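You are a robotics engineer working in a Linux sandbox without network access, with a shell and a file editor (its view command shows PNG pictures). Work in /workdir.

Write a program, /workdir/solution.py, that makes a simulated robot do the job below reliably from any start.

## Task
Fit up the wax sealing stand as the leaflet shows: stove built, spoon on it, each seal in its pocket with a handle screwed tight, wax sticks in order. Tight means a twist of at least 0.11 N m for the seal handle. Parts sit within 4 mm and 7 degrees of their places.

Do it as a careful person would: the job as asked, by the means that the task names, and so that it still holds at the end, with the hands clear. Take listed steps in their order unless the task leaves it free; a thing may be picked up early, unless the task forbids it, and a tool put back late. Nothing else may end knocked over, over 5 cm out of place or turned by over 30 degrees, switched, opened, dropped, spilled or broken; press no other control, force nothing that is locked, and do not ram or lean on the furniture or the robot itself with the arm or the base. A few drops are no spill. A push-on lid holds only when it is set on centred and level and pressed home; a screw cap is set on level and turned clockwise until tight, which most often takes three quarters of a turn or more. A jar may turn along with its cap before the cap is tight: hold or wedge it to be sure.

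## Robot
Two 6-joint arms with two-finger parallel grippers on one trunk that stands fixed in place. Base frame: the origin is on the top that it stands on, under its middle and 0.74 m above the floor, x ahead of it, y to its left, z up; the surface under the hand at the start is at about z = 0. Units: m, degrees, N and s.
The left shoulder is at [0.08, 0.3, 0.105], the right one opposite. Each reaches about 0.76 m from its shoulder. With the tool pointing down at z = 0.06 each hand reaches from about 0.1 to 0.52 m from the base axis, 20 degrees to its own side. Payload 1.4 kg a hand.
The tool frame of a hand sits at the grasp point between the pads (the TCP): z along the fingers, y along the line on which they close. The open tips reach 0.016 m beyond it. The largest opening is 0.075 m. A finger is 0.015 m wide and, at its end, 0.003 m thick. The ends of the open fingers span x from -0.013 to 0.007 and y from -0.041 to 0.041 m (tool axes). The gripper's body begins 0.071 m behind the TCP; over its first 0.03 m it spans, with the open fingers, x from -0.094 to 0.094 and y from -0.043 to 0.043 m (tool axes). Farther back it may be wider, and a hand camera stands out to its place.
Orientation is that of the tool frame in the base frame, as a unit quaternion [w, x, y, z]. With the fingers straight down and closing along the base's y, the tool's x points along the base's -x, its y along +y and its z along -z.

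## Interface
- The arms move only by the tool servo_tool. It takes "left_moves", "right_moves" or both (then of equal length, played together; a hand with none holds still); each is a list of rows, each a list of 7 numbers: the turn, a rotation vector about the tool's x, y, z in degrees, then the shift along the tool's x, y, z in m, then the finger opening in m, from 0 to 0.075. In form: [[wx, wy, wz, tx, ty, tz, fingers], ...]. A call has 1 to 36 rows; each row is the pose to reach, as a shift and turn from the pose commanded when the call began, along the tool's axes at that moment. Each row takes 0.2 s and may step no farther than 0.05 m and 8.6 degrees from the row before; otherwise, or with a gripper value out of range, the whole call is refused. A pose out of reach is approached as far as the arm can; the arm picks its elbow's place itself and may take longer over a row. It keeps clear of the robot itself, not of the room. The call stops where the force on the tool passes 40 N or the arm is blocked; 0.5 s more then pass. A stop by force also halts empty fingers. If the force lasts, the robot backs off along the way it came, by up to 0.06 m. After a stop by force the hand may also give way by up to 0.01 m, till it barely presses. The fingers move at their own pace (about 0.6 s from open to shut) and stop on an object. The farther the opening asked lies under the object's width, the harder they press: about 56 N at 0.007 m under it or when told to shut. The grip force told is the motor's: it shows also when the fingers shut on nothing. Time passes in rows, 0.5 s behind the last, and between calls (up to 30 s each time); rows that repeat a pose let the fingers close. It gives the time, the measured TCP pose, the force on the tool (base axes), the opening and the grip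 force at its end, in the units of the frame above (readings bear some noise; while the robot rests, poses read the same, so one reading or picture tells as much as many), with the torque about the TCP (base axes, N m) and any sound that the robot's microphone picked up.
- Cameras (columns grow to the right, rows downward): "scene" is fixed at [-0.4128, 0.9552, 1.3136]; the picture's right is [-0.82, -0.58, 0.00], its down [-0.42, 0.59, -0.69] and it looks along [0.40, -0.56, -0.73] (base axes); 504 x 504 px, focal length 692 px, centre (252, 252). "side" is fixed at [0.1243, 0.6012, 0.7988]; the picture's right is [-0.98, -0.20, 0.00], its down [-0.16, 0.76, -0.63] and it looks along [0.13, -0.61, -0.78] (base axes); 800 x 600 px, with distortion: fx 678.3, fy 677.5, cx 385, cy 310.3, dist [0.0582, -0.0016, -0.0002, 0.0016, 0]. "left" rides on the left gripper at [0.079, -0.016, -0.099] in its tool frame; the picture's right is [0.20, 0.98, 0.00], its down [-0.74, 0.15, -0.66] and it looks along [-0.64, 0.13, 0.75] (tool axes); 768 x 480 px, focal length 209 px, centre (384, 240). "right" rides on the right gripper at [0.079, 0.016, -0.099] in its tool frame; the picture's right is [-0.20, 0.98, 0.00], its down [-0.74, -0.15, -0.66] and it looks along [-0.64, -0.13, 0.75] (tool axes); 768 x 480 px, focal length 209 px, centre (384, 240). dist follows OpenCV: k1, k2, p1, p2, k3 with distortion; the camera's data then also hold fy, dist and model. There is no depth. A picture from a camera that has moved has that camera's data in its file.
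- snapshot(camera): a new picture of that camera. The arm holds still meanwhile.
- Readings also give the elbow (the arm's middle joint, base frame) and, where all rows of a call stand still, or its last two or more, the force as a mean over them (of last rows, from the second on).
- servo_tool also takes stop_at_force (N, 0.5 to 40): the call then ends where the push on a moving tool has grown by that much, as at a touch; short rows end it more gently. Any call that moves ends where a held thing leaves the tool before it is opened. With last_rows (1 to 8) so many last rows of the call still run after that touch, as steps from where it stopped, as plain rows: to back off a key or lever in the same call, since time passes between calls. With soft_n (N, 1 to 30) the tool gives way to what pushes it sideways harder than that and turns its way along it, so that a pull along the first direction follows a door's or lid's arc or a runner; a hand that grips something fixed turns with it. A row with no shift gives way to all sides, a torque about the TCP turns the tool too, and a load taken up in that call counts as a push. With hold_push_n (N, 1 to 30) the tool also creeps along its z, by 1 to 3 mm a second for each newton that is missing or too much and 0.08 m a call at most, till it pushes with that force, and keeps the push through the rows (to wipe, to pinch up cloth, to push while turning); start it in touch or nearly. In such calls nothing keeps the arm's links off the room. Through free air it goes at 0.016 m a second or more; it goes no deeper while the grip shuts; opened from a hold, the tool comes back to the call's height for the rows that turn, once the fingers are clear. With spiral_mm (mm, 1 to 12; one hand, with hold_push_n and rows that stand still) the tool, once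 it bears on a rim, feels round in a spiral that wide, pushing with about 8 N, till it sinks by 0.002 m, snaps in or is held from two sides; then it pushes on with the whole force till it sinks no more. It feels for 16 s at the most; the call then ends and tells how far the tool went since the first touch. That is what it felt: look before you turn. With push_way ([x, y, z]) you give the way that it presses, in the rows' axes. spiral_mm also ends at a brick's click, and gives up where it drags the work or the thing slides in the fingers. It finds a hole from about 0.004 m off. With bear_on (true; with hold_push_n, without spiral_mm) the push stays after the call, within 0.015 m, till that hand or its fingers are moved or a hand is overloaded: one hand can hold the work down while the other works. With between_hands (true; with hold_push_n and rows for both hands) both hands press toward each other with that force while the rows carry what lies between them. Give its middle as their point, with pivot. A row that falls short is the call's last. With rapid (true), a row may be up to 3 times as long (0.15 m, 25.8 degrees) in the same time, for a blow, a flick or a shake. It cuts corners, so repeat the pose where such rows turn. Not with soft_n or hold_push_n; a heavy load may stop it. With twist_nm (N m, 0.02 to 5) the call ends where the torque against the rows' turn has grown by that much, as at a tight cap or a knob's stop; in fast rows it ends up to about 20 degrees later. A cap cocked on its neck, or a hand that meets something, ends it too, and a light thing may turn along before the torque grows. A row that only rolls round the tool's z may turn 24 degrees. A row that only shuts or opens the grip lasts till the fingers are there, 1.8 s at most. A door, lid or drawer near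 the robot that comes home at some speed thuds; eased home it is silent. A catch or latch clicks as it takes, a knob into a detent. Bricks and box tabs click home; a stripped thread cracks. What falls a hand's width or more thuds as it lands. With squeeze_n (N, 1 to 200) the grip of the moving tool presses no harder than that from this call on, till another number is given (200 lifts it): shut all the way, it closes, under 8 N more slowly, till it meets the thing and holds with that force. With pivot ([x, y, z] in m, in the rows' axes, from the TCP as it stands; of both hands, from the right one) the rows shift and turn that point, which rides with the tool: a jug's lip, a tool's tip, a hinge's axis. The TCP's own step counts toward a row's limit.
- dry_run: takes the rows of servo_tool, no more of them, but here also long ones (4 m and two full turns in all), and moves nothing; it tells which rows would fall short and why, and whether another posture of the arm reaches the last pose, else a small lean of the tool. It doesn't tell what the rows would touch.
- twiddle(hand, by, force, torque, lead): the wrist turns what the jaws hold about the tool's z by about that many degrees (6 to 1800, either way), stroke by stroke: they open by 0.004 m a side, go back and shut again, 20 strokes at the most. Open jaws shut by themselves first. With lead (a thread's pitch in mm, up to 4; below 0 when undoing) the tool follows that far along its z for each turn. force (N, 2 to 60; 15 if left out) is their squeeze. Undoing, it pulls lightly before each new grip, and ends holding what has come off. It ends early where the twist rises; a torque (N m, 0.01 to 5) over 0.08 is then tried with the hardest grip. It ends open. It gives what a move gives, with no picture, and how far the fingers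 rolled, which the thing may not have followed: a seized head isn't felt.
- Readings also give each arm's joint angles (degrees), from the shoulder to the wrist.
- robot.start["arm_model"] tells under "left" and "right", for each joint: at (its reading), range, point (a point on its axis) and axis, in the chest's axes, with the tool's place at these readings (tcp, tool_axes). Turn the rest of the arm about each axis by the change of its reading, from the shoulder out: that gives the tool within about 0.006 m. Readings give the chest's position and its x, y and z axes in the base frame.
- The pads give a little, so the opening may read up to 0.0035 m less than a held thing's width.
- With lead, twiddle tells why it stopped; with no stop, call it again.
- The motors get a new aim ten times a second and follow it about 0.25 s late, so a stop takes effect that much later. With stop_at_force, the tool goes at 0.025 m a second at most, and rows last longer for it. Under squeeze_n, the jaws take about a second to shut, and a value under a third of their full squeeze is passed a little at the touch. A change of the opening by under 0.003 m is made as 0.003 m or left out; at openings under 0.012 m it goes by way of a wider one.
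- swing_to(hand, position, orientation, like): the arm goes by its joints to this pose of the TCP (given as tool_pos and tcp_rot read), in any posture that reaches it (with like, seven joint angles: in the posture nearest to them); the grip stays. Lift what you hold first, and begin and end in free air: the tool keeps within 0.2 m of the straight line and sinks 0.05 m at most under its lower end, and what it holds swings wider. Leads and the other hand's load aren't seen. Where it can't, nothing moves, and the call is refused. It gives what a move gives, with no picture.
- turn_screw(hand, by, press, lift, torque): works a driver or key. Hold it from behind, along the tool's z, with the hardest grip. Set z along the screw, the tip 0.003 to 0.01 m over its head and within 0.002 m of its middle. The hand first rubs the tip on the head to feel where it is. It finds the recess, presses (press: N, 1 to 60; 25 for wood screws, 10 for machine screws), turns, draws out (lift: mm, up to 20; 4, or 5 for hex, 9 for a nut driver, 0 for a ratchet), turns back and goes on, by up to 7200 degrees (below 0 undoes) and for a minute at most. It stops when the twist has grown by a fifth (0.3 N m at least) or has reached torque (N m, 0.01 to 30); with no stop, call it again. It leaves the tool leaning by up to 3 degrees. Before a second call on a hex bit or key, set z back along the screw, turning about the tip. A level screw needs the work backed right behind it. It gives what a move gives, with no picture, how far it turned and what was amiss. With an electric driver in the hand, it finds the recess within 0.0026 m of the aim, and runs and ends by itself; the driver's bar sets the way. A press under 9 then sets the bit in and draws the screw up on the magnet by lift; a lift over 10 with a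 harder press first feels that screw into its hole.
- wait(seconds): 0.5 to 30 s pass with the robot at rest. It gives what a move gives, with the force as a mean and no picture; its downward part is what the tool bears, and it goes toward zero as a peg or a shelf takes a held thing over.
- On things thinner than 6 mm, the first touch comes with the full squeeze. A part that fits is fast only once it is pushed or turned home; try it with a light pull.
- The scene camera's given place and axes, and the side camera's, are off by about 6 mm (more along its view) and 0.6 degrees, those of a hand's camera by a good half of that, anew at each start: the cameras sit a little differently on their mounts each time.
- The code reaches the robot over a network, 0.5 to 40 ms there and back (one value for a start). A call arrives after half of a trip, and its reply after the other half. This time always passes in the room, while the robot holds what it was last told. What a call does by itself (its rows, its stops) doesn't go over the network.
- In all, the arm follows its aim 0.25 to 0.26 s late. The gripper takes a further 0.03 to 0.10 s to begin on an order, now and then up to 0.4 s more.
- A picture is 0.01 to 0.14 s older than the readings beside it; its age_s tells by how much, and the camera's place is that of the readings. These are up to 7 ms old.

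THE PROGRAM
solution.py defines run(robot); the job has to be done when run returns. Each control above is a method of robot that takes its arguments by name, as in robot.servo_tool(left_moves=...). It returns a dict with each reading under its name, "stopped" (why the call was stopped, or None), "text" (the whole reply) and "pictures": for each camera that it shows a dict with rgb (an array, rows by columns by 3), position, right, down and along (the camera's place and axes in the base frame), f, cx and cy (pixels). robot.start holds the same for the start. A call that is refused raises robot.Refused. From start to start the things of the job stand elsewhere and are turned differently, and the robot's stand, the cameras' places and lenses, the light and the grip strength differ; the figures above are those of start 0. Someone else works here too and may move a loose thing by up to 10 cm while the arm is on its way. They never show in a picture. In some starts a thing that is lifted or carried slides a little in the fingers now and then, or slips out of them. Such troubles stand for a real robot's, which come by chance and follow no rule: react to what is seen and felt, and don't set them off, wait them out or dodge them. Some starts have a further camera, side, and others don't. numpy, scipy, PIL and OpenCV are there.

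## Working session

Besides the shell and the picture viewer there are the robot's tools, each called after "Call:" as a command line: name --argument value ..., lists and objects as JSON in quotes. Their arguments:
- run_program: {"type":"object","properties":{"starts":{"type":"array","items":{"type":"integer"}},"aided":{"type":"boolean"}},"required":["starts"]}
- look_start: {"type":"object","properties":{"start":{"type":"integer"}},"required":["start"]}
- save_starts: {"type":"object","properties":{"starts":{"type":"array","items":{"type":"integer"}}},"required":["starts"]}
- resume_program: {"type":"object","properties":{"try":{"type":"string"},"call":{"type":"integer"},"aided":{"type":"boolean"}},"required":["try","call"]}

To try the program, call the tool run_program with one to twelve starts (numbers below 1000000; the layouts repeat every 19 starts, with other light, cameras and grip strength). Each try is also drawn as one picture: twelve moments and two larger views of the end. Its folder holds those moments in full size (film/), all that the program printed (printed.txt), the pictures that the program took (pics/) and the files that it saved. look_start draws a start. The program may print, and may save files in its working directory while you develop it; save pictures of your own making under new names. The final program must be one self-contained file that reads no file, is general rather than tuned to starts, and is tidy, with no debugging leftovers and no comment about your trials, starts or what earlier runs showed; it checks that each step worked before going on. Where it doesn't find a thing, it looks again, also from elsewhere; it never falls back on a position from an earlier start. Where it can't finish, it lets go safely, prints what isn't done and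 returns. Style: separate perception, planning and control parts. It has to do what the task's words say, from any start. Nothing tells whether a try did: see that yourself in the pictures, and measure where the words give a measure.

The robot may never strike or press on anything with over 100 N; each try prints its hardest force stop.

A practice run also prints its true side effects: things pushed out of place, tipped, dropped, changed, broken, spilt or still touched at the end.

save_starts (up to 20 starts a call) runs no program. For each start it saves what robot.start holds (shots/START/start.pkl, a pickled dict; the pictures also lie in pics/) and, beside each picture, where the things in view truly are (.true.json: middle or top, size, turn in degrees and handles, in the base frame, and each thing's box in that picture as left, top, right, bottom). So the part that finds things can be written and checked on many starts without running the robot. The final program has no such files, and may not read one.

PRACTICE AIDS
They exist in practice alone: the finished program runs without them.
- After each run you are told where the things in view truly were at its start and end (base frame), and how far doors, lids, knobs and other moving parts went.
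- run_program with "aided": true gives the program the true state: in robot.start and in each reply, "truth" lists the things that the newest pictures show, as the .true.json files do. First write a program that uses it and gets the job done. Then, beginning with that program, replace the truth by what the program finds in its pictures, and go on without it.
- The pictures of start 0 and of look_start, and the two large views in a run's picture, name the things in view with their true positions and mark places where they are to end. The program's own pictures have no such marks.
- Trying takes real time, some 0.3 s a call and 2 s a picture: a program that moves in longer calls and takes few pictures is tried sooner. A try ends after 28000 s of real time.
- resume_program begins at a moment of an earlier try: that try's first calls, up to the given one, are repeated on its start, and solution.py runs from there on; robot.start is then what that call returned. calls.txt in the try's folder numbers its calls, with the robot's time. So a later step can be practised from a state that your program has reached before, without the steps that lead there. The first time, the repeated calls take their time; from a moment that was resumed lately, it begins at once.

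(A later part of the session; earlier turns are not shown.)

```bash
cd /workdir; cat src/00_head.py src/05_solid.py src/10_things.py
```

```text
"""Fit up the wax sealing stand as its leaflet shows.

All poses are 4x4 matrices in the cell frame: the origin lies on the table under the middle of the stand, x points
away from the robot, z up. Every hand-camera picture is located in that frame from the stand's edges and the board's
grid, which also calibrates the arms.

Parts of this file: geometry, the things of the job, perception, planning, control, the job's steps.
"""
import itertools
from dataclasses import dataclass, field

import cv2
import numpy as np
from scipy.spatial.transform import Rotation

# ======================================================================================================== geometry

X, Y, Z = np.eye(3)
rad, deg = np.radians, np.degrees


def unit(v):
    return v / (np.linalg.norm(v, axis=-1, keepdims=True) + 1e-12)


def wrap(angle, period=2 * np.pi):
    return (angle + period / 2) % period - period / 2


def rot(vector):
    """Rotation matrices of one or many rotation vectors."""
    vector = np.asarray(vector, float)
    return cv2.Rodrigues(vector)[0] if vector.ndim == 1 else Rotation.from_rotvec(vector).as_matrix()


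def spin(axis, angle):
    return rot(np.multiply.outer(angle, axis))


def rotvec(matrix):
    return Rotation.from_matrix(matrix).as_rotvec()


def frame(position=(0, 0, 0), rotation=np.eye(3)):
    position, rotation = np.asarray(position, float), np.asarray(rotation, float)
    pose = np.zeros(np.broadcast_shapes(position.shape[:-1], rotation.shape[:-2]) + (4, 4))
    pose[..., :3, :3], pose[..., :3, 3], pose[..., 3, 3] = rotation, position, 1
    return pose


def inv(pose):
    return np.linalg.inv(pose)


def carry(pose, points):
    """Points given in a frame, seen from outside it."""
    return np.asarray(points) @ pose[:3, :3].T + pose[:3, 3]


def shifted(pose, offset):
    return frame(pose[..., :3, 3] + offset, pose[..., :3, :3])


def turned(pose, vector, about):
    return frame(about, rot(vector)) @ frame(-np.asarray(about)) @ pose


def nudged(pose, step):
    """The pose shifted by step[:3] and turned about its own origin by step[3:], both in outer axes."""
    return frame(pose[:3, 3] + step[:3], rot(step[3:]) @ pose[:3, :3])


def gap(pose, origin):
    """The step that nudges origin to pose."""
    return np.r_[pose[:3, 3] - origin[:3, 3], rotvec(pose[:3, :3] @ origin[:3, :3].T)]


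def tool_pose(position, yaw=0.0, pitch=0.0, lean=0.0):
    """Fingers down; pitch swings them outward along the yaw direction, lean swings them sideways."""
    return frame(position, spin(Z, yaw) @ spin(X, lean) @ spin(Y, -np.asarray(pitch)) @ np.diag([-1.0, 1, -1]))


def heading(vector):
    return np.arctan2(vector[..., 1], vector[..., 0])


def angle_between(a, b):
    return np.arccos(np.clip(np.sum(unit(a) * unit(b), axis=-1), -1, 1))


def ring(a, b=None, count=24, start=0.0):
    """Corners of a polygon on an ellipse, anticlockwise."""
    t = start + np.arange(count) * 2 * np.pi / count
    return np.c_[a * np.cos(t), (b or a) * np.sin(t)]


def rectangle(a, b=None):
    return np.array([[1, 1], [-1, 1], [-1, -1], [1, -1]]) * [a, b or a]


def at_height(corners, z):
    return np.c_[corners, np.full(len(corners), z)]


def along_edges(corners, step, closed=True, margin=0.0):
    """Points on a polyline's edges, about a step apart, and the directions there."""
    corners = np.asarray(corners, float)
    points, directions = [], []
    for a, b in zip(corners, np.roll(corners, -1, 0) if closed else corners[1:]):
        direction = unit(b - a)
        a, b = a + margin * direction, b - margin * direction
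        count = max(1, round(np.linalg.norm(b - a) / step))
        points.append(a + np.outer((np.arange(count) + 0.5) / count, b - a))
        directions.append(np.tile(direction, (count, 1)))
    return np.vstack(points), np.vstack(directions)


class Solid:
    """A stack of rings with equal corner counts, bottom to top; each pair of rings spans a convex piece."""

    def __init__(self, rings, colour=None, marks=()):
        """Marks are further outlines on the top (+1) or bottom (-1) face, as (corners, face)."""
        self.rings, self.colour = np.array(rings, float), colour
        low, high = self.rings[:-1], self.rings[1:]
        sides = unit(np.cross(np.roll(high, -1, 1) - low, high - np.roll(low, -1, 1)))
        top = unit(np.cross(high[-1], np.roll(high[-1], -1, 0)).sum(0))
        normals = np.concatenate([sides, np.broadcast_to([top, -top], (len(sides), 2, 3))], 1)
        anchors = np.concatenate([low, high[:, :1], low[:, :1]], 1)
        self.planes = np.concatenate([normals, np.sum(normals * anchors, -1, keepdims=True)], -1)
        faces = np.concatenate([np.broadcast_to(-top, sides[:1].shape), sides, np.broadcast_to(top, sides[:1].shape)])
        edges = [(self.rings, np.roll(self.rings, -1, 1), faces[:-1], faces[1:]), (low, high, np.roll(sides, 1, 1), sides)]
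        edges += [(corners, np.roll(corners, -1, 0), np.tile(face * top, (len(corners), 1)), 0 * corners)
                  for corners, face in marks]
        self.edges = np.concatenate([np.stack(group, -2).reshape(-1, 4, 3) for group in edges])

    def crosses(self, points, eye):
        """Whether the lines from points to an eye pass through this solid."""
        heights = points @ self.planes[..., :3].reshape(-1, 3).T - self.planes[..., 3].ravel() + 3e-4
        rates = (eye - points) @ self.planes[..., :3].reshape(-1, 3).T
        shares = (-heights / np.where(rates == 0, 1e-12, rates)).reshape(len(points), *self.planes.shape[:2])
        leaving = rates.reshape(shares.shape) >= 0
        first, last = np.where(leaving, 0, shares).max(-1), np.where(leaving, shares, 1).min(-1)
        return (np.maximum(first, 0) < np.minimum(last, 1)).any(-1)

    def distance(self, points):
        """How far points are from this solid, at least; negative inside."""
        heights = points @ self.planes[..., :3].reshape(-1, 3).T - self.planes[..., 3].ravel()
        return heights.reshape(len(points), *self.planes.shape[:2]).max(-1).min(-1)


def prism(corners, bottom, top, colour=None, marks=()):
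    return Solid([at_height(corners, bottom), at_height(corners, top)], colour, marks)


def lathe(profile, colour=None, marks=(), count=20, pose=np.eye(4)):
    """A solid of revolution from pairs of height and radius."""
    return Solid([carry(pose, at_height(ring(radius, count=count), z)) for z, radius in profile], colour, marks)


class Shape:
    """Solids that move as one, with points sampled on their edges."""

    def __init__(self, *solids):
        self.solids = solids
        self.corners = np.vstack([solid.rings.reshape(-1, 3) for solid in solids])
        starts, ends, left, right = np.concatenate([solid.edges for solid in solids]).swapaxes(0, 1)
        lengths = np.linalg.norm(ends - starts, axis=1)
        counts = np.ceil(lengths / 0.003).astype(int)
        edge = np.repeat(np.arange(len(counts)), counts)
        shares = np.concatenate([(np.arange(count) + 0.5) / count for count in counts])
        self.points = starts[edge] + (ends - starts)[edge] * shares[:, None]
        self.directions, self.left, self.right = unit(ends - starts)[edge], left[edge], right[edge]
        self.sharp = np.sum(self.left * self.right, 1) < 0.65

    def crosses(self, points, eye):
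        return np.any([solid.crosses(points, eye) for solid in self.solids], 0)

    def distance(self, points):
        return np.min([solid.distance(points) for solid in self.solids], 0)

    def outline(self, eye):
        """The edge points that show from an eye, and the edges' directions."""
        sights = eye - self.points
        left, right = np.sum(self.left * sights, 1) > 0, np.sum(self.right * sights, 1) > 0
        shown = (left != right) | (left & right & self.sharp)
        shown &= np.abs(np.sum(unit(sights) * self.directions, 1)) < 0.93
        shown[shown] = ~self.crosses(self.points[shown], eye)
        return self.points[shown], self.directions[shown]


# =========================================================================================== the things of the job

STAND_AHEAD = np.array([0.38, 0.0])  # in the robot's frame: where the search for the stand begins
BOARD_TOP, STAND_TOP, RACK_TOP = 0.009, 0.039, 0.025
BOARD = rectangle(0.165, 0.38) + [-0.06, 0]
STAND = rectangle(0.068, 0.14)
GRID = 0.02
STOVE = np.array([0.025, 0.04])
TRIPOD = ring(0.0265, count=3, start=rad(-90))
STICK_HOLES = {'red': np.array([-0.044, 0.112]), 'green': np.array([-0.044, 0.072]), 'blue': np.array([-0.044, 0.032])}
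POCKETS = {'square': np.array([0.036, -0.04]), 'hexagon': np.array([0.036, -0.106]), 'oval': np.array([-0.032, -0.073])}
SEAL_FACES = {'square': rectangle(0.011), 'hexagon': ring(0.0145, count=6, start=rad(30)), 'oval': ring(0.01, 0.0165, 20)}
OPENINGS = ([ring(0.0195) + STOVE] + [1.03 * SEAL_FACES[name] + POCKETS[name] for name in POCKETS]
            + [ring(0.0042, count=8) + STOVE + hole for hole in TRIPOD]
            + [rectangle(0.0058) + hole for hole in STICK_HOLES.values()])
RACK_XS, LEG_RACK_Y, STICK_RACK_Y = (-0.03, 0.015, 0.06), 0.2, 0.265
LYING = frame(rotation=spin(Y, np.pi / 2))

STAND_SHAPE = Shape(prism(STAND, BOARD_TOP, STAND_TOP),
                    prism(ring(0.003, count=8) + [0.025, 0.12], STAND_TOP, 0.077),
                    prism(rectangle(0.011, 0.003) + [0.025, 0.12], 0.077, 0.083),
                    *[prism(rectangle(0.002, 0.003) + [x, 0.12], 0.083, 0.093) for x in (0.016, 0.034)])
BOARD_SHAPE = Shape(prism(BOARD, 0, BOARD_TOP), prism(rectangle(0.015, 0.008) + [-0.145, 0.1], BOARD_TOP, 0.015),
                    *[prism(rectangle(0.058, 0.013) + [0.015, y], BOARD_TOP, RACK_TOP) for y in (LEG_RACK_Y, STICK_RACK_Y)],
                    *[prism(ring(0.003, count=6) + [x, -0.27], BOARD_TOP, 0.016) for x in (-0.06, 0, 0.06)])
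LEAFLET_SHAPE = Shape(Solid([at_height(rectangle(0.002, 0.21) + [0.126 + 0.189 * share, 0], 0.265 * share)
                             for share in np.linspace(0, 1, 40)]))
ROBOT_SHAPE = Shape(prism(ring(0.06, count=12), 0, 0.07), prism(ring(0.03, count=8), 0, 0.5),
                    *[prism(rectangle(0.045, 0.1) + [0.06, y], 0, 0.02) for y in (-0.3, 0.3)],
                    *[prism(ring(0.06, count=8) + [0.065, y], 0, 0.15) for y in (-0.3, 0.3)])

FULL_OPENING = 0.075
# A fingertip's outline as the hand camera sees it, and the finger's hull: tool x, distance outward of the pad, tool z.
FINGER_OUTLINE = 1e-3 * np.array([[-22.6, -0.4, -6.9], [-3.5, -0.9, 13.9], [6.5, -0.5, 14.9], [7.5, 1.7, 14.2],
                                  [7.6, 6.4, -12.5], [7.7, 16.3, -36.5]])
FINGER_HULLS = [1e-3 * np.array([[-3.5, 0, 14.5], [7.5, 0, 14.8], [7.5, 1.8, 14.4], [7.6, 6.4, -12.5], [7.6, 0, -12.5],
                                 [-27, 0, -12.5]]),
                1e-3 * np.array([[7.6, 6.4, -12.5], [7.6, 0, -12.5], [-27, 0, -12.5], [8, 0, -66], [8, 30, -66],
                                 [-70, 0, -66], [-70, 30, -66]])]


def on_finger(points, side, opening):
    return np.c_[points[:, 0], side * (points[:, 1] + opening / 2), points[:, 2]]


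def finger_points(depths):
    """Points on a finger's pad and on its back, at depths along the tool's z."""
    knots = [-0.066, -0.0365, -0.0125, 0.015]
    points = []
    for z in depths:
        rear, thick = np.interp(z, knots, [-0.07, -0.047, -0.027, -0.0035]), np.interp(z, knots, [0.03, 0.0163, 0.0064, 0.002])
        points += [(x, w, z) for x in np.linspace(rear, 0.0076, int((0.0076 - rear) / 0.007) + 2) for w in (0, thick)]
    return np.array(points)


def block_points(low, high, step=0.02):
    axes = [np.linspace(a, b, int((b - a) / step) + 2) for a, b in zip(low, high)]
    points = np.array(list(itertools.product(*axes)))
    return points[((points == low) | (points == high)).any(1)]


FINGER = finger_points([0.015, 0.01, 0.004, -0.003, -0.0125, -0.023, -0.0365, -0.05])
HAND = np.vstack([block_points([-0.09, -0.052, -0.1], [0.008, 0.052, -0.068]),
                  block_points([-0.074, -0.03, -0.19], [-0.014, 0.03, -0.12], 0.035),
                  block_points([0.065, -0.03, -0.135], [0.11, 0.03, -0.085], 0.025)])
WRIST = block_points([-0.03, -0.03, -0.03], [0.08, 0.03, 0.1], 0.04)


@dataclass
class Grasps:
    tools: np.ndarray  # tool poses in the part's frame
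    widths: np.ndarray
    costs: np.ndarray

    def __add__(self, other):
        return Grasps(*(np.concatenate(pair) for pair in zip(vars(self).values(), vars(other).values())))

    def __getitem__(self, index):
        return Grasps(self.tools[index], self.widths[index], self.costs[index])


def pinches(places, width, reach, rise, pitches=range(-20, 41, 10), cost=0.0):
    """Grasps at places whose y is the closing line and whose z is up. The fingertips come down to reach under a place,
    and the pads bear up to rise over it."""
    pad = finger_points(np.linspace(0.015, -0.03, 46))[::2]
    tools = []
    for pitch in rad(pitches):
        points = carry(tool_pose((0, 0, 0), 0, pitch), pad)
        bearing = points[points[:, 2] <= points[:, 2].min() + reach + rise]
        tools.append(tool_pose((-bearing[:, 0].mean(), 0, -reach - points[:, 2].min()), 0, pitch))
    tools = (np.reshape(places, (-1, 1, 4, 4)) @ np.array(tools)).reshape(-1, 4, 4)
    return Grasps(tools, np.full(len(tools), width), np.full(len(tools), cost))


def turns(count, start=0.0):
    return frame(rotation=spin(Z, start + np.arange(count) * 2 * np.pi / count))


def raised(z):
    return frame((0, 0, z))


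def sideways(count, start=0.0):
    """Places on a part that lies on its side, either way round."""
    return turns(count, start)[:, None] @ inv(LYING) @ turns(2)


@dataclass(eq=False)
class Kind:
    """A kind of part. Its frame lies at the middle of its foot, as it stands in the finished stand."""
    name: str
    shape: Shape
    symmetry: np.ndarray  # turns that leave it looking the same
    grasps: Grasps
    rests: list           # its poses on level ground, the usual one first
    squeeze: float = 40

    @property
    def middle(self):
        return (self.shape.corners.min(0) + self.shape.corners.max(0)) / 2


def resting(shape, *tilts):
    """Poses on the ground z = 0 with the middle over the origin, for turns given as rotation vectors in degrees."""
    middle, rotations = (shape.corners.min(0) + shape.corners.max(0)) / 2, rot(rad(tilts))
    return [frame(np.r_[-(turn @ middle)[:2], -(shape.corners @ turn[2]).min()], turn) for turn in rotations]


def tea_light():
    shape = Shape(lathe([(0, 0.019), (0.0148, 0.019)], 'white', count=28))
    return Kind('tea light', shape, turns(24), pinches(raised(0.01) @ turns(24), 0.038, 0.004, 0.004),
                resting(shape, (0, 0, 0)), 15)


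def stove_leg():
    shape = Shape(lathe([(0, 0.004), (0.061, 0.004)], 'brass', count=12),
                  lathe([(0.061, 0.0023), (0.065, 0.002), (0.069, 0.0005)], 'brass', count=8))
    grasps = (pinches(raised(0.05) @ turns(24), 0.008, 0.01, 0.01, range(0, 41, 10))
              + pinches(raised(0.048) @ sideways(24), 0.008, 0.0032, 0.002, range(-40, 1, 10), 0.5))
    return Kind('stove leg', shape, turns(24), grasps, resting(shape, (0, 90, 0)))


def stove_plate():
    corners = np.vstack([corner + 0.0077 * ring(1, count=12, start=heading(corner) - rad(60))[:5] for corner in TRIPOD])
    holes = [ring(0.0132)] + [ring(0.0027, count=8) + corner for corner in TRIPOD]
    shape = Shape(prism(corners, 0, 0.008, 'black', [(at_height(hole, 0.008), 1) for hole in holes]))
    across = turns(3)[:, None] @ frame((0, -0.0066, 0.004)) @ turns(2)
    return Kind('stove plate', shape, turns(3), pinches(across, 0.055, 0.0032, 0.004, range(-10, 31, 10)),
                resting(shape, (0, 0, 0)))


def seal(name, count, width, start, tip_over):
    shape = Shape(prism(SEAL_FACES[name], 0, 0.018, 'brass'), lathe([(0.018, 0.003), (0.027, 0.003)], 'brass', count=10))
    grasps = (pinches(raised(0.014) @ turns(count, start), width, 0.004, 0.004)
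              + pinches(raised(0.023) @ turns(24), 0.006, 0.004, 0.004, range(-10, 31, 10), 0.6))
    return Kind(f'{name} seal', shape, turns(count), grasps, resting(shape, (0, 0, 0), tip_over))


def seal_handle():
    profile = [(14, 7), (18, 6.3), (26, 6.9), (36, 8.9), (46, 11.7), (55, 12.9), (62, 11.9), (67.5, 9), (70.7, 4)]
    shape = Shape(lathe([(0, 0.008), (0.014, 0.008)], 'brass', [(at_height(ring(0.004, count=10), 0), -1)], 16),
                  lathe(1e-3 * np.array(profile), 'maroon', count=16))
    grasps = (pinches(raised(0.055) @ turns(24), 0.026, 0.008, 0.004, range(0, 41, 10))
              + pinches(raised(0.055) @ sideways(24), 0.026, 0.008, 0.004, range(-40, 41, 10)))
    return Kind('seal handle', shape, turns(24), grasps, resting(shape, (0, 84, 0)))


def melting_spoon():
    shape = Shape(lathe([(0, 0.004), (0.006, 0.0086), (0.012, 0.0107)], 'copper'),
                  lathe([(0.012, 0.017), (0.0135, 0.017)], 'copper', [(at_height(ring(0.0114), 0.0135), 1)]),
                  prism(rectangle(0.015, 0.0025) + [0.03, 0], 0.012, 0.0135, 'copper'),
                  lathe([(0.045, 0.0048), (0.048, 0.006), (0.098, 0.006), (0.102, 0.0036)], 'beech', count=12,
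                        pose=raised(0.0117) @ LYING))
    along = frame([(x, 0, 0.0117) for x in (0.056, 0.064)])[:, None, None]
    rolls = frame(rotation=spin(X, rad(np.arange(-40, 41, 10))))[:, None]
    return Kind('melting spoon', shape, turns(1), pinches(along @ rolls @ turns(2), 0.012, 0.005, 0.002),
                resting(shape, (0, 3.4, 0)))


def wax_stick(colour):
    shape = Shape(prism(rectangle(0.0053), 0, 0.09, colour))
    grasps = (pinches(raised(0.076) @ turns(4), 0.011, 0.01, 0.01, range(0, 41, 10))
              + pinches(raised(0.07) @ sideways(4), 0.011, 0.0045, 0.003, range(-40, 1, 10), 0.5))
    return Kind(f'{colour} wax stick', shape, turns(4), grasps, resting(shape, (0, 90, 0)), 25)


TEA_LIGHT, LEG, PLATE, HANDLE, SPOON = tea_light(), stove_leg(), stove_plate(), seal_handle(), melting_spoon()
SEALS = {'square': seal('square', 4, 0.022, 0, (0, 90, 0)), 'hexagon': seal('hexagon', 6, 0.025, rad(30), (0, 90, 0)),
         'oval': seal('oval', 2, 0.02, rad(90), (0, 90, 0))}
STICKS = {colour: wax_stick(colour) for colour in STICK_HOLES}


@dataclass(eq=False)
class Part:
    kind: Kind
    pose: np.ndarray = None  # in the cell; None while it is held or lost
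    seated: bool = False
```

```bash
cd /workdir; cat src/20_picture.py src/30_fit.py
```

```text
# ====================================================================================================== perception

class Picture:
    """A hand camera's picture, with the camera's pose in the cell and in the tool."""

    def __init__(self, data, mount, opening):
        self.rgb = cv2.GaussianBlur(data['rgb'].astype(np.float32), (0, 0), 0.6)
        self.focal, self.centre = data['f'], np.array([data['cx'], data['cy']]) - 0.5
        self.size = np.array(self.rgb.shape[1::-1])
        self.mount, self.opening, self.pose = mount, opening, None
        self.blueness = (self.rgb[..., 2] - self.rgb[..., 0]) / (self.rgb.mean(2) + 10)
        self.brightness = np.log(self.rgb[..., 0] + self.rgb[..., 1] + 16)
        self.hand = np.zeros(self.rgb.shape[:2], np.uint8)
        for side, hull in itertools.product((-1, 1), FINGER_HULLS):
            self.fill(self.hand, self.project(on_finger(hull, side, opening), mount))
        body = np.array(list(itertools.product((-0.08, 0.0), (-0.06, 0.06), (-0.064, -0.1))))
        self.fill(self.hand, self.project(body, mount))
        self.free = cv2.erode(1 - self.hand, np.ones((9, 9)))

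    @staticmethod
    def fill(mask, pixels):
        corners = np.clip(pixels * 16, -1e6, 1e6).round().astype(np.int32)
        cv2.fillConvexPoly(mask, cv2.convexHull(corners), 1, shift=4)

    def project(self, points, pose=None):
        pose = self.pose if pose is None else pose
        local = (points - pose[:3, 3]) @ pose[:3, :3]
        return self.focal * local[..., :2] / np.maximum(local[..., 2:], 1e-3) + self.centre

    def rays(self, pixels):
        return np.c_[(pixels - self.centre) / self.focal, np.ones(len(pixels))]

    def on_level(self, pixels, z):
        """Where the rays through pixels meet a level plane."""
        rays = self.rays(pixels) @ self.pose[:3, :3].T
        return self.pose[:3, 3] + rays * (z - self.pose[2, 3]) / np.minimum(rays[:, 2:], -1e-3)

    def within(self, mask, pixels):
        index = pixels.round().astype(int)
        inside = ((index > 4) & (index < self.size - 5)).all(1)
        inside[inside] = mask[index[inside, 1], index[inside, 0]] > 0
        return inside

    def edge_frames(self, points, directions, pose):
        """Pixels of edge points, the edges' directions in the picture, and pixels per metre along them."""
        pixels = self.project(points, pose)
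        tangents = (self.project(points + 1e-4 * directions, pose) - pixels) / 1e-4
        return pixels, unit(tangents), np.linalg.norm(tangents, axis=1)

    def misfit(self, pose, points, seen, normals):
        """Pixel distances of points from their seen edges, and how a nudge of the camera changes them."""
        offsets = points - pose[:3, 3]
        local = offsets @ pose[:3, :3]
        plane = local[:, :2] / local[:, 2:]
        slope = np.c_[normals, -np.sum(normals * plane, 1)] * (self.focal / local[:, 2:]) @ pose[:3, :3].T
        return np.sum((self.focal * plane + self.centre - seen) * normals, 1), -np.c_[slope, np.cross(offsets, slope)]


def normals_of(tangents):
    return np.c_[tangents[:, 1], -tangents[:, 0]]


def profiles(image, pixels, tangents, across, along=(-0.8, 0.0, 0.8)):
    """The image's values across edges, averaged along them: edge x place x channel."""
    along = np.broadcast_to(along, (len(pixels), np.shape(along)[-1]))
    places = (pixels[:, None, None] + tangents[:, None, None] * along[:, :, None, None]
              + normals_of(tangents)[:, None, None] * across[:, None]).astype(np.float32)
    values = cv2.remap(image, places.reshape(len(pixels), -1, 2), None, cv2.INTER_LINEAR, None, cv2.BORDER_REPLICATE)
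    return values.reshape(places.shape[:3] + (-1,)).mean(1)


def peaks(places, strengths):
    """Place and height of each row's peak; the height is 0 where the row only rises toward an end."""
    k = np.clip(strengths.argmax(1), 1, strengths.shape[1] - 2)
    before, top, after = (strengths[np.arange(len(k)), k + i] for i in (-1, 0, 1))
    fraction = np.clip(0.5 * (before - after) / np.minimum(before - 2 * top + after, -1e-9), -1, 1)
    return places[k] + fraction * (places[1] - places[0]), np.where(top >= np.maximum(before, after), top, 0)


def find_steps(image, pixels, tangents, reach, relative=True):
    """The strongest colour step across each predicted edge: its pixel and its strength."""
    across = np.arange(-reach - 1, reach + 1.01, 0.5)
    values = profiles(image, pixels, tangents, across)
    steps = np.linalg.norm(values[:, 2:] - values[:, :-2], axis=2)
    offsets, strengths = peaks(across[1:-1], steps / (values.mean((1, 2))[:, None] + 15) if relative else steps)
    return pixels + normals_of(tangents) * offsets[:, None], strengths


def find_lines(image, pixels, tangents, reach, lengths):
    """The brightest thin line across each predicted one: its pixel and its strength."""
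    across = np.arange(-reach - 2.5, reach + 2.51, 0.5)
    values = profiles(image, pixels, tangents, across, np.outer(lengths, np.linspace(-0.5, 0.5, 11)))[..., 0]
    left, right = values[:, 4:-4] - values[:, :-8], values[:, 4:-4] - values[:, 8:]
    offsets, strengths = peaks(across[4:-4], 0.5 * np.minimum(left, right) + 0.25 * (left + right))
    return pixels + normals_of(tangents) * offsets[:, None], strengths


def robust_weights(errors, reach):
    scale = max(reach, 0.4)
    return 1 / (1 + (errors / scale) ** 2) ** (2 if scale < 1 else 1) / max(scale, 0.6) ** 2


def fit_mount(pictures, mount):
    """Where the camera truly sits in the tool, from the outlines of the open fingers."""
    outlines = [along_edges(on_finger(FINGER_OUTLINE, side, pictures[0].opening)[::side], 0.003, False, 0.0005)
                for side in (-1, 1)]
    points, directions = (np.vstack(column) for column in zip(*outlines))
    mean = np.mean([picture.rgb for picture in pictures], 0)
    picture = pictures[0]

    def contrast(pose):
        pixels, tangents, _ = picture.edge_frames(points, directions, pose)
        values = profiles(mean, pixels, tangents, np.array([-2.5, 2.5]), [0.0])
        return np.minimum(np.linalg.norm(values[:, 0] - values[:, 1], axis=1), 30).sum()

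    spread = np.linspace(-0.008, 0.008, 9)
    mount = max((shifted(mount, step) for step in itertools.product(spread, spread, 1.2 * spread)), key=contrast)
    for reach in (4, 3, 2, 2):
        pixels, tangents, _ = picture.edge_frames(points, directions, mount)
        seen, strengths = find_steps(mean, pixels, tangents, reach)
        for _ in range(3):
            errors, slopes = picture.misfit(mount, points, seen, normals_of(tangents))
            weighted = slopes[:, :3].T * (robust_weights(errors, reach / 4) * (strengths > 0.04))
            mount = shifted(mount, -np.linalg.solve(weighted @ slopes[:, :3] + 1e4 * np.eye(3), weighted @ errors))
    return mount


class Landmarks:
    """The edges of the stand and the board and the board's grid lines, by which pictures are located."""

    OPENING, RIM, BORDER, LINE = range(4)

    def __init__(self):
        groups = [(along_edges(at_height(corners, STAND_TOP), 0.004), self.OPENING) for corners in OPENINGS]
        groups.append((along_edges(at_height(STAND, STAND_TOP), 0.008, margin=0.01), self.RIM))
        groups.append((along_edges(at_height(BOARD, BOARD_TOP), 0.012), self.BORDER))
        xs, ys = np.arange(-0.21, 0.1, GRID), np.arange(-0.36, 0.37, GRID)
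        lines = [[(x, ys[0]), (x, ys[-1])] for x in xs] + [[(xs[0], y), (xs[-1], y)] for y in ys]
        groups += [(along_edges(at_height(line, BOARD_TOP), GRID, False), self.LINE) for line in lines]
        self.points, self.directions = (np.vstack([group[0][i] for group in groups]) for i in (0, 1))
        self.kinds = np.concatenate([np.full(len(group[0][0]), group[1]) for group in groups])

    def match(self, picture, pose, reach, mat):
        """Landmarks in view, the pixels where they are seen, their normals, and whether they were found."""
        points, kinds = self.points, self.kinds
        pixels, tangents, scale = picture.edge_frames(points, self.directions, pose)
        rays = points - pose[:3, 3]
        distance = np.linalg.norm(rays, axis=1)
        crossing = pose[:2, 3] + rays[:, :2] * (STAND_TOP - pose[2, 3]) / np.minimum(rays[:, 2:], -1e-3)
        behind = (np.abs(crossing) < STAND[0]).all(1) | (np.abs(points[:, :2]) < STAND[0]).all(1)
        sideways = np.cross(self.directions, Z)
        spacing = np.abs(np.sum((picture.project(points + GRID * sideways, pose) - pixels) * normals_of(tangents), 1))
        usable = (picture.within(picture.free, pixels) & (rays @ pose[:3, 2] > 0.02) & (distance < 0.4)
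                  & (-rays[:, 2] > 0.2 * distance) & ~(behind & (kinds >= self.BORDER))
                  & ((kinds != self.RIM) | (np.sum(rays * sideways, 1) > 0))
                  & ((kinds != self.LINE) | (picture.within(mat, pixels) & (spacing > max(8, 2 * reach)))))
        seen, found = pixels.copy(), np.zeros(len(points), bool)
        chosen = usable & (kinds <= self.RIM)
        if chosen.any():
            seen[chosen], strengths = find_steps(picture.rgb, pixels[chosen], tangents[chosen], reach)
            found[chosen] = strengths > 0.08
        chosen = usable & (kinds == self.BORDER)
        if chosen.any():
            seen[chosen], strengths = find_steps(picture.blueness, pixels[chosen], tangents[chosen], reach, False)
            found[chosen] = strengths > 0.04
        chosen = usable & (kinds == self.LINE)
        if chosen.any():
            seen[chosen], strengths = find_lines(picture.brightness, pixels[chosen], tangents[chosen], reach,
                                                 0.75 * GRID * scale[chosen])
            found[chosen] = (strengths > 0.006) & (strengths < 0.2)
        return points[usable], seen[usable], normals_of(tangents[usable]), found[usable], kinds[usable]

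    def locate(self, picture, guess, covariance, attempts=1):
        """The camera's pose, the information on it, and how many landmarks of each kind agree with it."""
        mat = cv2.erode((picture.blueness > 0.12).astype(np.uint8), np.ones((7, 7)))
        stiffness, draws = np.linalg.inv(covariance), np.random.default_rng(0)
        wide = np.sqrt(np.trace(covariance[3:, 3:])) > rad(1)
        results = []
        for attempt in range(attempts):
            pose = nudged(guess, draws.multivariate_normal(np.zeros(6), covariance)) if attempt else guess
            for reach in (8, 6, 4, 3, 3) if wide else (5, 3, 2):
                points, seen, normals, found, kinds = self.match(picture, pose, reach, mat)
                for scale in (reach / 2, reach / 4, reach / 6):
                    errors, slopes = picture.misfit(pose, points, seen, normals)
                    weighted = slopes.T * (robust_weights(errors, scale) * found)
                    information = weighted @ slopes
                    pull = weighted @ errors + stiffness @ gap(pose, guess)
                    pose = nudged(pose, -np.linalg.solve(information + stiffness, pull))
            counts = np.bincount(kinds[found & (np.abs(errors) < 0.7)], minlength=4)
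            step = gap(pose, guess)
            results.append((counts @ [2, 2, 2, 1] - 2 * step @ stiffness @ step, pose, information, counts))
        return max(results, key=lambda result: result[0])[1:]

    @staticmethod
    def search(picture, guess, spread):
        """A rough camera pose, from the patches of brown stand and blue board alone."""
        pixels = np.mgrid[0:picture.size[0]:9, 0:picture.size[1]:9].reshape(2, -1).T
        rays = picture.rays(pixels)
        keep = picture.within(picture.free, pixels) & (unit(rays) @ guess[2, :3] < -0.35)
        rays, blueness = rays[keep], picture.blueness[pixels[keep, 1], pixels[keep, 0]]
        blue, brown = blueness > 0.1, blueness < -0.3

        def agreement(step):
            pose = nudged(guess, step)
            directions = rays @ pose[:3, :3].T
            slopes = directions[:, :2] / directions[:, 2:]
            top, foot = (pose[:2, 3] + slopes * (z - pose[2, 3]) for z in (STAND_TOP, BOARD_TOP))
            stand = (np.abs(top) < STAND[0]).all(1) | (np.abs(foot) < STAND[0]).all(1)
            board = ((foot < BOARD[0]) & (foot > BOARD[2])).all(1) & ~stand
            return (np.sum(board == blue) + np.sum(stand == brown)) / (2 * len(rays))

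        draws, mean, covariance = np.random.default_rng(0), np.zeros(6), np.diag(np.square(spread))
        for _ in range(14):
            steps = draws.multivariate_normal(mean, covariance, 250)
            scores = np.array([agreement(step) - 0.001 * np.sum((step / spread) ** 2) for step in steps])
            elite = steps[np.argsort(-scores)[:30]]
            mean, covariance = elite.mean(0), 0.25 * covariance + np.cov(elite.T)
        return nudged(guess, mean), agreement(mean)


def doubt(shift, turn, axes=np.eye(3), lever=(0, 0, 0)):
    """A pose's covariance from spreads (m, degrees) along axes, turning about a point at lever from its origin."""
    turns = axes * rad(turn)
    root = np.block([[axes * shift, np.cross(lever, turns.T).T], [np.zeros((3, 3)), turns]])
    return root @ root.T


def match_edges(shape, pose, picture, camera, reach, screens):
    """A shape's edge points in view, the pixels where they are seen, their normals and their strengths."""
    points, directions = shape.outline(carry(inv(pose), camera[:3, 3]))
    outer = carry(pose, points)
    pixels, tangents, _ = picture.edge_frames(outer, directions @ pose[:3, :3].T, camera)
    shown = picture.within(picture.free, pixels) & ((outer - camera[:3, 3]) @ camera[:3, 2] > 0.02)
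    for screen, place in screens:
        if shown.any():
            shown[shown] = ~screen.crosses(carry(inv(place), outer[shown]), carry(inv(place), camera[:3, 3]))
    if not shown.any():
        return points[shown], pixels[shown], pixels[shown], np.zeros(0)
    seen, strengths = find_steps(picture.rgb, pixels[shown], tangents[shown], reach)
    return points[shown], seen, normals_of(tangents[shown]), strengths


@dataclass
class Fit:
    pose: np.ndarray
    covariance: np.ndarray
    count: int      # edge points in view
    support: float  # the share of them that the pictures bear out


def fit_shape(shape, guess, covariance, views, screens=(), reaches=(4, 3, 2, 1.5)):
    """Fit a shape's edges to views, given as pictures with camera poses; screens are shapes that may hide it."""
    stiffness, pose = np.linalg.inv(covariance), guess
    for reach in reaches:
        matches = [match_edges(shape, pose, picture, camera, reach, screens) for picture, camera in views]
        strengths = np.concatenate([match[3] for match in matches])
        for scale in (reach / 2, reach / 3, reach / 4):
            errors, slopes = zip(*[picture.misfit(camera, carry(pose, points), seen, normals)
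                                   for (picture, camera), (points, seen, normals, _) in zip(views, matches)])
            errors, slopes = np.concatenate(errors), -np.vstack(slopes)[:, :3]
            levers = np.vstack([match[0] for match in matches]) @ pose[:3, :3].T
            slopes = np.c_[slopes, np.cross(levers, slopes)]
            weighted = slopes.T * (robust_weights(errors, scale) * np.clip(strengths / 0.15 - 0.3, 0, 1) / 6)
            information = weighted @ slopes + stiffness
            pose = nudged(pose, -np.linalg.solve(information, weighted @ errors + stiffness @ gap(pose, guess)))
    borne_out = np.clip(strengths / 0.1 - 0.4, 0, 1) * np.exp(-(errors / 0.9) ** 2)
    return Fit(pose, np.linalg.inv(information), len(errors), borne_out.sum() / (len(errors) + 3))
```

```bash
cd /workdir; cat src/40_kin.py src/60_arm.py; cat xp.py dev.py
```

```text
# ======================================================================================================== planning

class Kinematics:
    """One arm's joints as the robot reads them. Joint vectors hold the six moving joints, in radians."""

    MOVING = [0, 1, 3, 4, 5, 6]
    UPRIGHT = rad([0, 0, 90, 90, 90, 0])

    def __init__(self, model, chest):
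        self.limits = rad(model['range'])[self.MOVING].T
        self.rest = rad(model['at'])[self.MOVING]
        self.points = np.array(model['point'])[self.MOVING] + chest
        self.axes = unit(np.array(model['axis'])[self.MOVING])
        self.tool = frame(np.add(model['tcp'], chest), Rotation.from_matrix(np.transpose(model['tool_axes'])).as_matrix())
        tool, points, axes = self.forward(self.UPRIGHT)
        self.base, self.shoulder = points[0, :2], np.array([points[1, 0] - points[0, 0], points[1, 2]])
        self.signs = np.round([axes[0, 2], axes[4, 0], axes[5, 2]])
        forearm = points[3] - points[2]
        self.upper, self.fore = np.linalg.norm(points[2] - points[1]), np.linalg.norm(forearm)
        self.bend = np.arctan2(forearm[2], forearm[0])
        self.neck = points[3, 2] - points[4, 2]
        self.wrist = carry(inv(tool), [points[5, 0], points[5, 1], points[4, 2]])

    def forward(self, joints):
        """The tool's pose, and a point on and the direction of each joint's axis."""
        moved, points, axes = np.eye(4), [], []
        for point, axis, angle in zip(self.points, self.axes, joints - self.rest):
            points.append(carry(moved, point))
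            axes.append(moved[:3, :3] @ axis)
            moved = moved @ turned(np.eye(4), axis * angle, point)
        return moved @ self.tool, np.array(points), np.array(axes)

    def inverse(self, poses):
        """Joint vectors for tool poses (NaN beyond reach), and the frames of the wrist's middle link."""
        wrist = poses[..., :3, :3] @ self.wrist + poses[..., :3, 3]
        azimuth = heading(wrist[..., :2] - self.base)
        local = spin(Z, -azimuth) @ poses[..., :3, :3]
        pitch = np.arctan2(local[..., 0, 2], -local[..., 2, 2])
        lean = np.arcsin(np.clip(local[..., 1, 2], -1, 1))
        roll = heading((spin(X, -lean) @ spin(Y, pitch) @ local)[..., :, 0] * -1)
        out = np.linalg.norm(wrist[..., :2] - self.base, axis=-1) - self.neck * np.sin(pitch) - self.shoulder[0]
        up = wrist[..., 2] + self.neck * np.cos(pitch) - self.shoulder[1]
        with np.errstate(invalid='ignore'):
            elbow = np.arccos((out ** 2 + up ** 2 - self.upper ** 2 - self.fore ** 2) / (2 * self.upper * self.fore))
        shoulder = np.arctan2(out, up) - np.arctan2(self.fore * np.sin(elbow), self.upper + self.fore * np.cos(elbow))
        joints = np.stack([self.signs[0] * azimuth, shoulder, elbow + self.bend,
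                           np.pi - pitch - shoulder - elbow - self.bend,
                           np.pi / 2 + self.signs[1] * lean, self.signs[2] * roll], -1)
        return joints, frame(wrist, spin(Z, azimuth) @ spin(Y, -pitch))

    def room(self, joints):
        """How far the joint nearest to a limit is from it; negative out of reach."""
        return np.nan_to_num(np.minimum(joints - self.limits[0], self.limits[1] - joints).min(-1), nan=-1.0)

    def loads(self, joints):
        """The torques that the arm's own weight puts on its joints."""
        _, shoulder, elbow, wrist, lean, _ = np.moveaxis(joints, -1, 0)
        hand = 1.4 * np.sin(shoulder + elbow + wrist)
        forearm = hand + 19 * self.fore * np.sin(shoulder + elbow - self.bend)
        upper = forearm + 31 * self.upper * np.sin(shoulder)
        return np.stack([0 * hand, upper, forearm, hand, 0.4 * np.cos(lean), 0 * hand], -1)


class Calibration:
    """A Kalman filter on how the tool's true pose in the cell follows from an arm's joint readings."""

    BASE, OFFSETS, TOOL, SAG, LOCAL = (slice(i, i + 6) for i in range(0, 30, 6))
    SPREAD = np.r_[0.08, 0.1, 0.005, rad([0.5, 1, 0.5]), rad([1, 1, 1, 1.5, 2, 3]), [0.0015] * 3, rad([0.5] * 3),
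                   rad([0, 0.05, 0.1, 0.3, 0.8, 0]), [0.0007] * 3, rad([0.17] * 3)]
    PLAY = rad([0.17, 0.03, 0.03, 0.06, 0.12, 0.11])
    SIGHT = np.diag(np.r_[[0.0002] * 3, rad([0.05] * 3)] ** 2)

    def __init__(self, kinematics, stand):
        self.kinematics = kinematics
        self.state, self.covariance = np.zeros(30), np.diag(self.SPREAD ** 2)
        self.state[:2], self.state[self.SAG][3] = kinematics.base - stand, rad(0.5)

    def ends(self, state):
        """The frames before the first joint and behind the last."""
        base = nudged(np.eye(4), state[self.BASE]) @ frame(np.r_[-self.kinematics.base, 0])
        return base, nudged(np.eye(4), state[self.TOOL])

    def predict(self, joints, slack, state=None):
        state = self.state if state is None else state
        joints = joints + state[self.OFFSETS] + state[self.SAG] * self.kinematics.loads(joints) - self.PLAY * slack
        base, tool = self.ends(state)
        return nudged(base @ self.kinematics.forward(joints)[0] @ tool, state[self.LOCAL])

    def joints_for(self, poses):
        """The readings at which the tool has these poses, play aside, and the wrist link's frames."""
        base, tool = self.ends(self.state)
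        local = self.state[self.LOCAL]
        poses = frame(poses[..., :3, 3] - local[:3], rot(-local[3:]) @ poses[..., :3, :3])
        joints, links = self.kinematics.inverse(inv(base) @ poses @ inv(tool))
        joints = joints - self.state[self.OFFSETS]
        return joints - self.state[self.SAG] * self.kinematics.loads(joints), base @ links

    def travel(self, change):
        """What holds only near the last picture fades as the joints move."""
        fade = np.ones(30)
        fade[self.LOCAL] = np.exp(-np.linalg.norm(change) / rad(40) - 0.05)
        self.state = self.state * fade
        self.covariance = self.covariance * np.outer(fade, fade) + np.diag((1 - fade ** 2) * self.SPREAD ** 2)

    def expect(self, joints, slack, mount):
        """The camera's expected pose, how it depends on the state, and its covariance."""
        camera = self.predict(joints, slack) @ mount
        slopes = np.array([gap(self.predict(joints, slack, self.state + step) @ mount, camera)
                           for step in 1e-5 * np.eye(30)]).T / 1e-5
        return camera, slopes, slopes @ self.covariance @ slopes.T + self.SIGHT

    def learn(self, slopes, covariance, step, information):
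        """Take in a picture that moved the camera's expected pose by step, given this information on it."""
        gain = self.covariance @ slopes.T @ np.linalg.inv(covariance)
        left = np.linalg.inv(np.linalg.inv(covariance) + information)
        self.state = self.state + gain @ step
        self.covariance = self.covariance - gain @ (covariance - left) @ gain.T


# ========================================================================================================= control

class Trouble(Exception):
    """A step did not go as planned."""


def between(start, end, step, turn):
    """Poses on the straight way from start to end, the end included."""
    change = gap(end, start)
    count = int(max(np.linalg.norm(change[:3]) / step, np.linalg.norm(change[3:]) / turn)) + 1
    return [nudged(start, change * k / count) for k in range(1, count + 1)]


class Arm:
    """One arm: it moves the tool to true poses in the cell, and calibrates itself with each picture."""

    # The joints are springs toward their aims, with a friction that grows with their load.
    STIFFNESS, FRICTION, LOAD_FRICTION = np.array([80, 80, 80, 10, 10, 10]), [0.5, 0.25, 0.36, 0.075, 0.11, 0.12], 0.19
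    LONGEST_ROW, WIDEST_ROW, MOST_ROWS = 0.048, rad(8.3), 36

    def __init__(self, robot, side, landmarks):
        self.robot, self.side, self.landmarks = robot, side, landmarks
        start = robot.start
        self.kinematics = Kinematics(start['arm_model'][side], start['chest position'])
        self.calibration = Calibration(self.kinematics, STAND_AHEAD)
        self.joints, self.slack = self.kinematics.rest, np.zeros(6)
        self.read(start)
        self.aim, self.fingers = self.joints, FULL_OPENING
        axes = np.transpose([start['pictures'][side][key] for key in ('right', 'down', 'along')])
        self.mount = frame([0.0789, 0.016 if side == 'right' else -0.016, -0.0991],
                           rot(rotvec(self.kinematics.tool[:3, :3].T @ axes)))
        self.picture = None

    # ---- readings

    def read(self, reply):
        turn = Rotation.from_quat(np.roll(reply[self.side + '_tcp_rot'], -1)).as_matrix()
        joints = self.kinematics.inverse(frame(reply[self.side + '_tool_pos'], turn))[0]
        self.calibration.travel(joints - self.joints)
        self.joints = joints
        self.opening, self.force, self.moment = (np.array(reply[f'{self.side}_{key}'])
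                                                 for key in ('opening', 'force', 'moment'))

    @property
    def tool(self):
        return self.calibration.predict(self.joints, self.slack)

    # ---- pictures

    def snap(self):
        return Picture(self.robot.snapshot(camera=self.side)['pictures'][self.side], self.mount, self.opening)

    def look(self, picture=None):
        """Take a picture, find where it was taken from, and learn from that."""
        picture = picture or self.snap()
        guess, slopes, covariance = self.calibration.expect(self.joints, self.slack, self.mount)
        doubt = np.sqrt(np.trace(covariance[:3, :3]) + 0.04 * np.trace(covariance[3:, 3:]))
        pose, information, counts = self.landmarks.locate(picture, guess, covariance, 12 if doubt > 0.004 else 1)
        picture.located = counts.sum() >= 30
        if picture.located:
            self.calibration.learn(slopes, covariance, gap(pose, guess), information / 4)
        picture.pose = pose if picture.located else guess
        self.picture = picture
        return picture

    def find_stand(self):
        """Tie the arm to the cell by a first picture of the stand."""
        picture = self.snap()
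        self.mount = picture.mount = fit_mount([picture], self.mount)
        guess, slopes, covariance = self.calibration.expect(self.joints, self.slack, self.mount)
        pose, agreement = self.landmarks.search(picture, guess, np.sqrt(np.diag(covariance)))
        if agreement < 0.8:
            return False
        information = np.diag(np.r_[[0.005] * 3, rad([1.2] * 3)] ** -2)
        step = np.linalg.solve(np.linalg.inv(covariance) + information, information @ gap(pose, guess))
        self.calibration.learn(slopes, covariance, step, information)
        return self.look(picture).located

    # ---- motion

    def lag(self, joints, torques=0):
        """How far a moving joint trails its aim."""
        return (self.FRICTION + self.LOAD_FRICTION * np.abs(self.kinematics.loads(joints) - torques)) / self.STIFFNESS

    def aims_for(self, path):
        """Aims that lead the joints along a path in spite of their friction and play."""
        aims, aim, slack, at = [], self.aim, self.slack, self.joints - self.calibration.PLAY * self.slack
        for joints in path:
            moving = np.abs(joints - at) > rad(0.08)
            slack = np.where(moving, np.sign(joints - at), slack)
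            lag = np.maximum(self.lag(joints), (self.aim - self.joints) * slack * (np.abs(joints - self.joints) < rad(1)))
            aim = np.where(moving, joints + (lag + self.calibration.PLAY) * slack, aim)
            at = np.where(moving, joints, at)
            aims.append(aim)
        return aims, slack

    def send(self, aims, **options):
        """Play joint aims as rows; returns the reply of the last call."""
        poses, steps = [self.kinematics.forward(self.aim)[0]], [self.aim]
        for aim in aims:
            count = len(between(poses[-1], self.kinematics.forward(aim)[0], 0.9 * self.LONGEST_ROW, 0.9 * self.WIDEST_ROW))
            for step in np.linspace(steps[-1], aim, count + 1)[1:]:
                steps.append(step)
                poses.append(self.kinematics.forward(step)[0])
        for first in range(0, len(poses) - 1, self.MOST_ROWS):
            rows = inv(poses[first]) @ np.array(poses[first + 1:first + 1 + self.MOST_ROWS])
            rows = np.c_[deg(rotvec(rows[:, :3, :3])), rows[:, :3, 3], np.full(len(rows), self.fingers)]
            reply = self.robot.servo_tool(**{self.side + '_moves': rows.tolist()}, **options)
            self.read(reply)
            self.aim = steps[first + len(rows)]
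            if reply['stopped']:
                break
        return reply

    def follow(self, path, **options):
        """Move along joint vectors, easing into the last."""
        before, start = (path[-2] if len(path) > 1 else self.joints), self.joints
        path = list(path[:-1]) + [before + (path[-1] - before) * share for share in (0.6, 0.9, 1.0)]
        aims, slack = self.aims_for(path)
        reply = self.send(aims, **options)
        self.slack = slack
        lag, lead = self.lag(self.joints), self.aim - self.joints
        lead += np.where(np.abs(self.joints - start) > rad(1), 0.7 * (lag * slack - lead), 0)
        self.aim = self.joints + np.clip(lead, -lag - rad(0.4), lag + rad(0.4))
        return reply

    def line(self, *poses, step=0.02, turn=rad(5), **options):
        """Move the tool in straight lines through poses."""
        way = [self.tool]
        for pose in poses:
            way += between(way[-1], pose, step, turn)
        path = self.calibration.joints_for(np.array(way[1:]))[0]
        if self.kinematics.room(path).min() < 0:
            raise Trouble('a pose is out of reach')
        return self.follow(path, **options)

    def swing(self, joints, **options):
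        """Move straight in the joints."""
        count = int(np.abs((joints - self.joints) / rad([4, 4, 4, 6, 6, 7])).max()) + 1
        return self.follow(np.linspace(self.joints, joints, count + 1)[1:], **options)

    def press(self, stroke, point, **options):
        """Move in touch. The stroke lists tool poses, each with the force to exert at a point of the tool."""
        poses, forces = (np.array(column) for column in zip(*stroke))
        path = self.calibration.joints_for(poses)[0]
        if self.kinematics.room(path).min() < 0:
            raise Trouble('a pose is out of reach')
        aims, at = [], path[0]
        for joints, force in zip(path[1:], forces[1:]):
            tool, points, axes = self.kinematics.forward(joints)
            torques = np.cross(axes, carry(tool, point) - points) @ force
            moving = np.abs(joints - at) > rad(0.05)
            self.slack, at = np.where(moving, np.sign(joints - at), self.slack), np.where(moving, joints, at)
            aims.append(joints + torques / self.STIFFNESS + (self.lag(joints, torques) + self.calibration.PLAY) * self.slack)
        return self.send(aims, **options)

    def grip(self, opening, squeeze=200):
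        self.fingers = float(np.clip(opening, 0, FULL_OPENING))
        return self.send([self.aim], squeeze_n=squeeze)


"""helpers for experiments"""
import sys,time,pickle,traceback
from main import *
from dev import Logged
np.set_printoptions(suppress=True,precision=1,linewidth=200)
LOG=[]
def say(*a):
    with open('my.txt','a') as f: print(*a,file=f)
def fmt(g): return f'{g[:3]*1e3} {deg(g[3:])}'
def view(a,x,y,z,roll=0,pitch=0):
    return tool_pose([x,y,z],heading(np.array([x,y])-a.calibration.state[:2])+rad(roll),rad(pitch))
def anchor(a):
    sg=1 if a.side=='left' else -1
    a.line(view(a,-0.05,sg*0.29,0.17,0,5),view(a,-0.06,sg*0.13,0.17,sg*10,5),step=.03)
    assert a.find_stand()
    for v in [(-.04,sg*.04,.15,sg*40,20),(-.1,sg*.08,.14,-sg*20,5),(-.02,sg*.1,.14,sg*10,25)]:
        try: a.line(view(a,*v),step=.03,turn=rad(6));a.look()
        except Trouble: say('unreachable',v)
def settle(a,T,tol=.001,n=4):
    for k in range(n):
        a.line(T);a.look();e=gap(a.tool,T);say('   settle',fmt(e))
        if np.linalg.norm(e[:3])<tol: break
def truth(robot,name,near=None):
    S=np.array([t['centre'] for t in robot.start['truth'] if t['name']=='sealing stand'][0])*[1,1,0]
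    for n,k,r in robot.log[::-1]:
        c=[t for t in r.get('truth',[]) if t['name']==name]
        if c:
            t=min(c,key=lambda t:np.linalg.norm((t['centre']-S)[:2]-near[:2])) if near is not None else c[0]
            return np.array(t['centre'])-S,t['yaw'],t['tilt']
def wrapped(go):
    def run(robot):
        robot=Logged(robot)
        try: go(robot)
        except Exception: say(traceback.format_exc())
        finally: robot.save()
    return run
def ramp(a,b,n):
    g=gap(b[0],a[0]);return [(nudged(a[0],g*k/n),a[1]+(b[1]-a[1])*k/n) for k in range(0,n+1)]
import pickle, time
class Logged:
    def __init__(s,robot): s._r=robot; s.log=[('start',{},robot.start)]; s.start=robot.start; s.Refused=robot.Refused
    def __getattr__(s,n):
        f=getattr(s._r,n)
        def g(**k):
            r=f(**k); s.log.append((n,k,r)); return r
        return g
    def save(s): pickle.dump(s.log,open('log.pkl','wb'))
```

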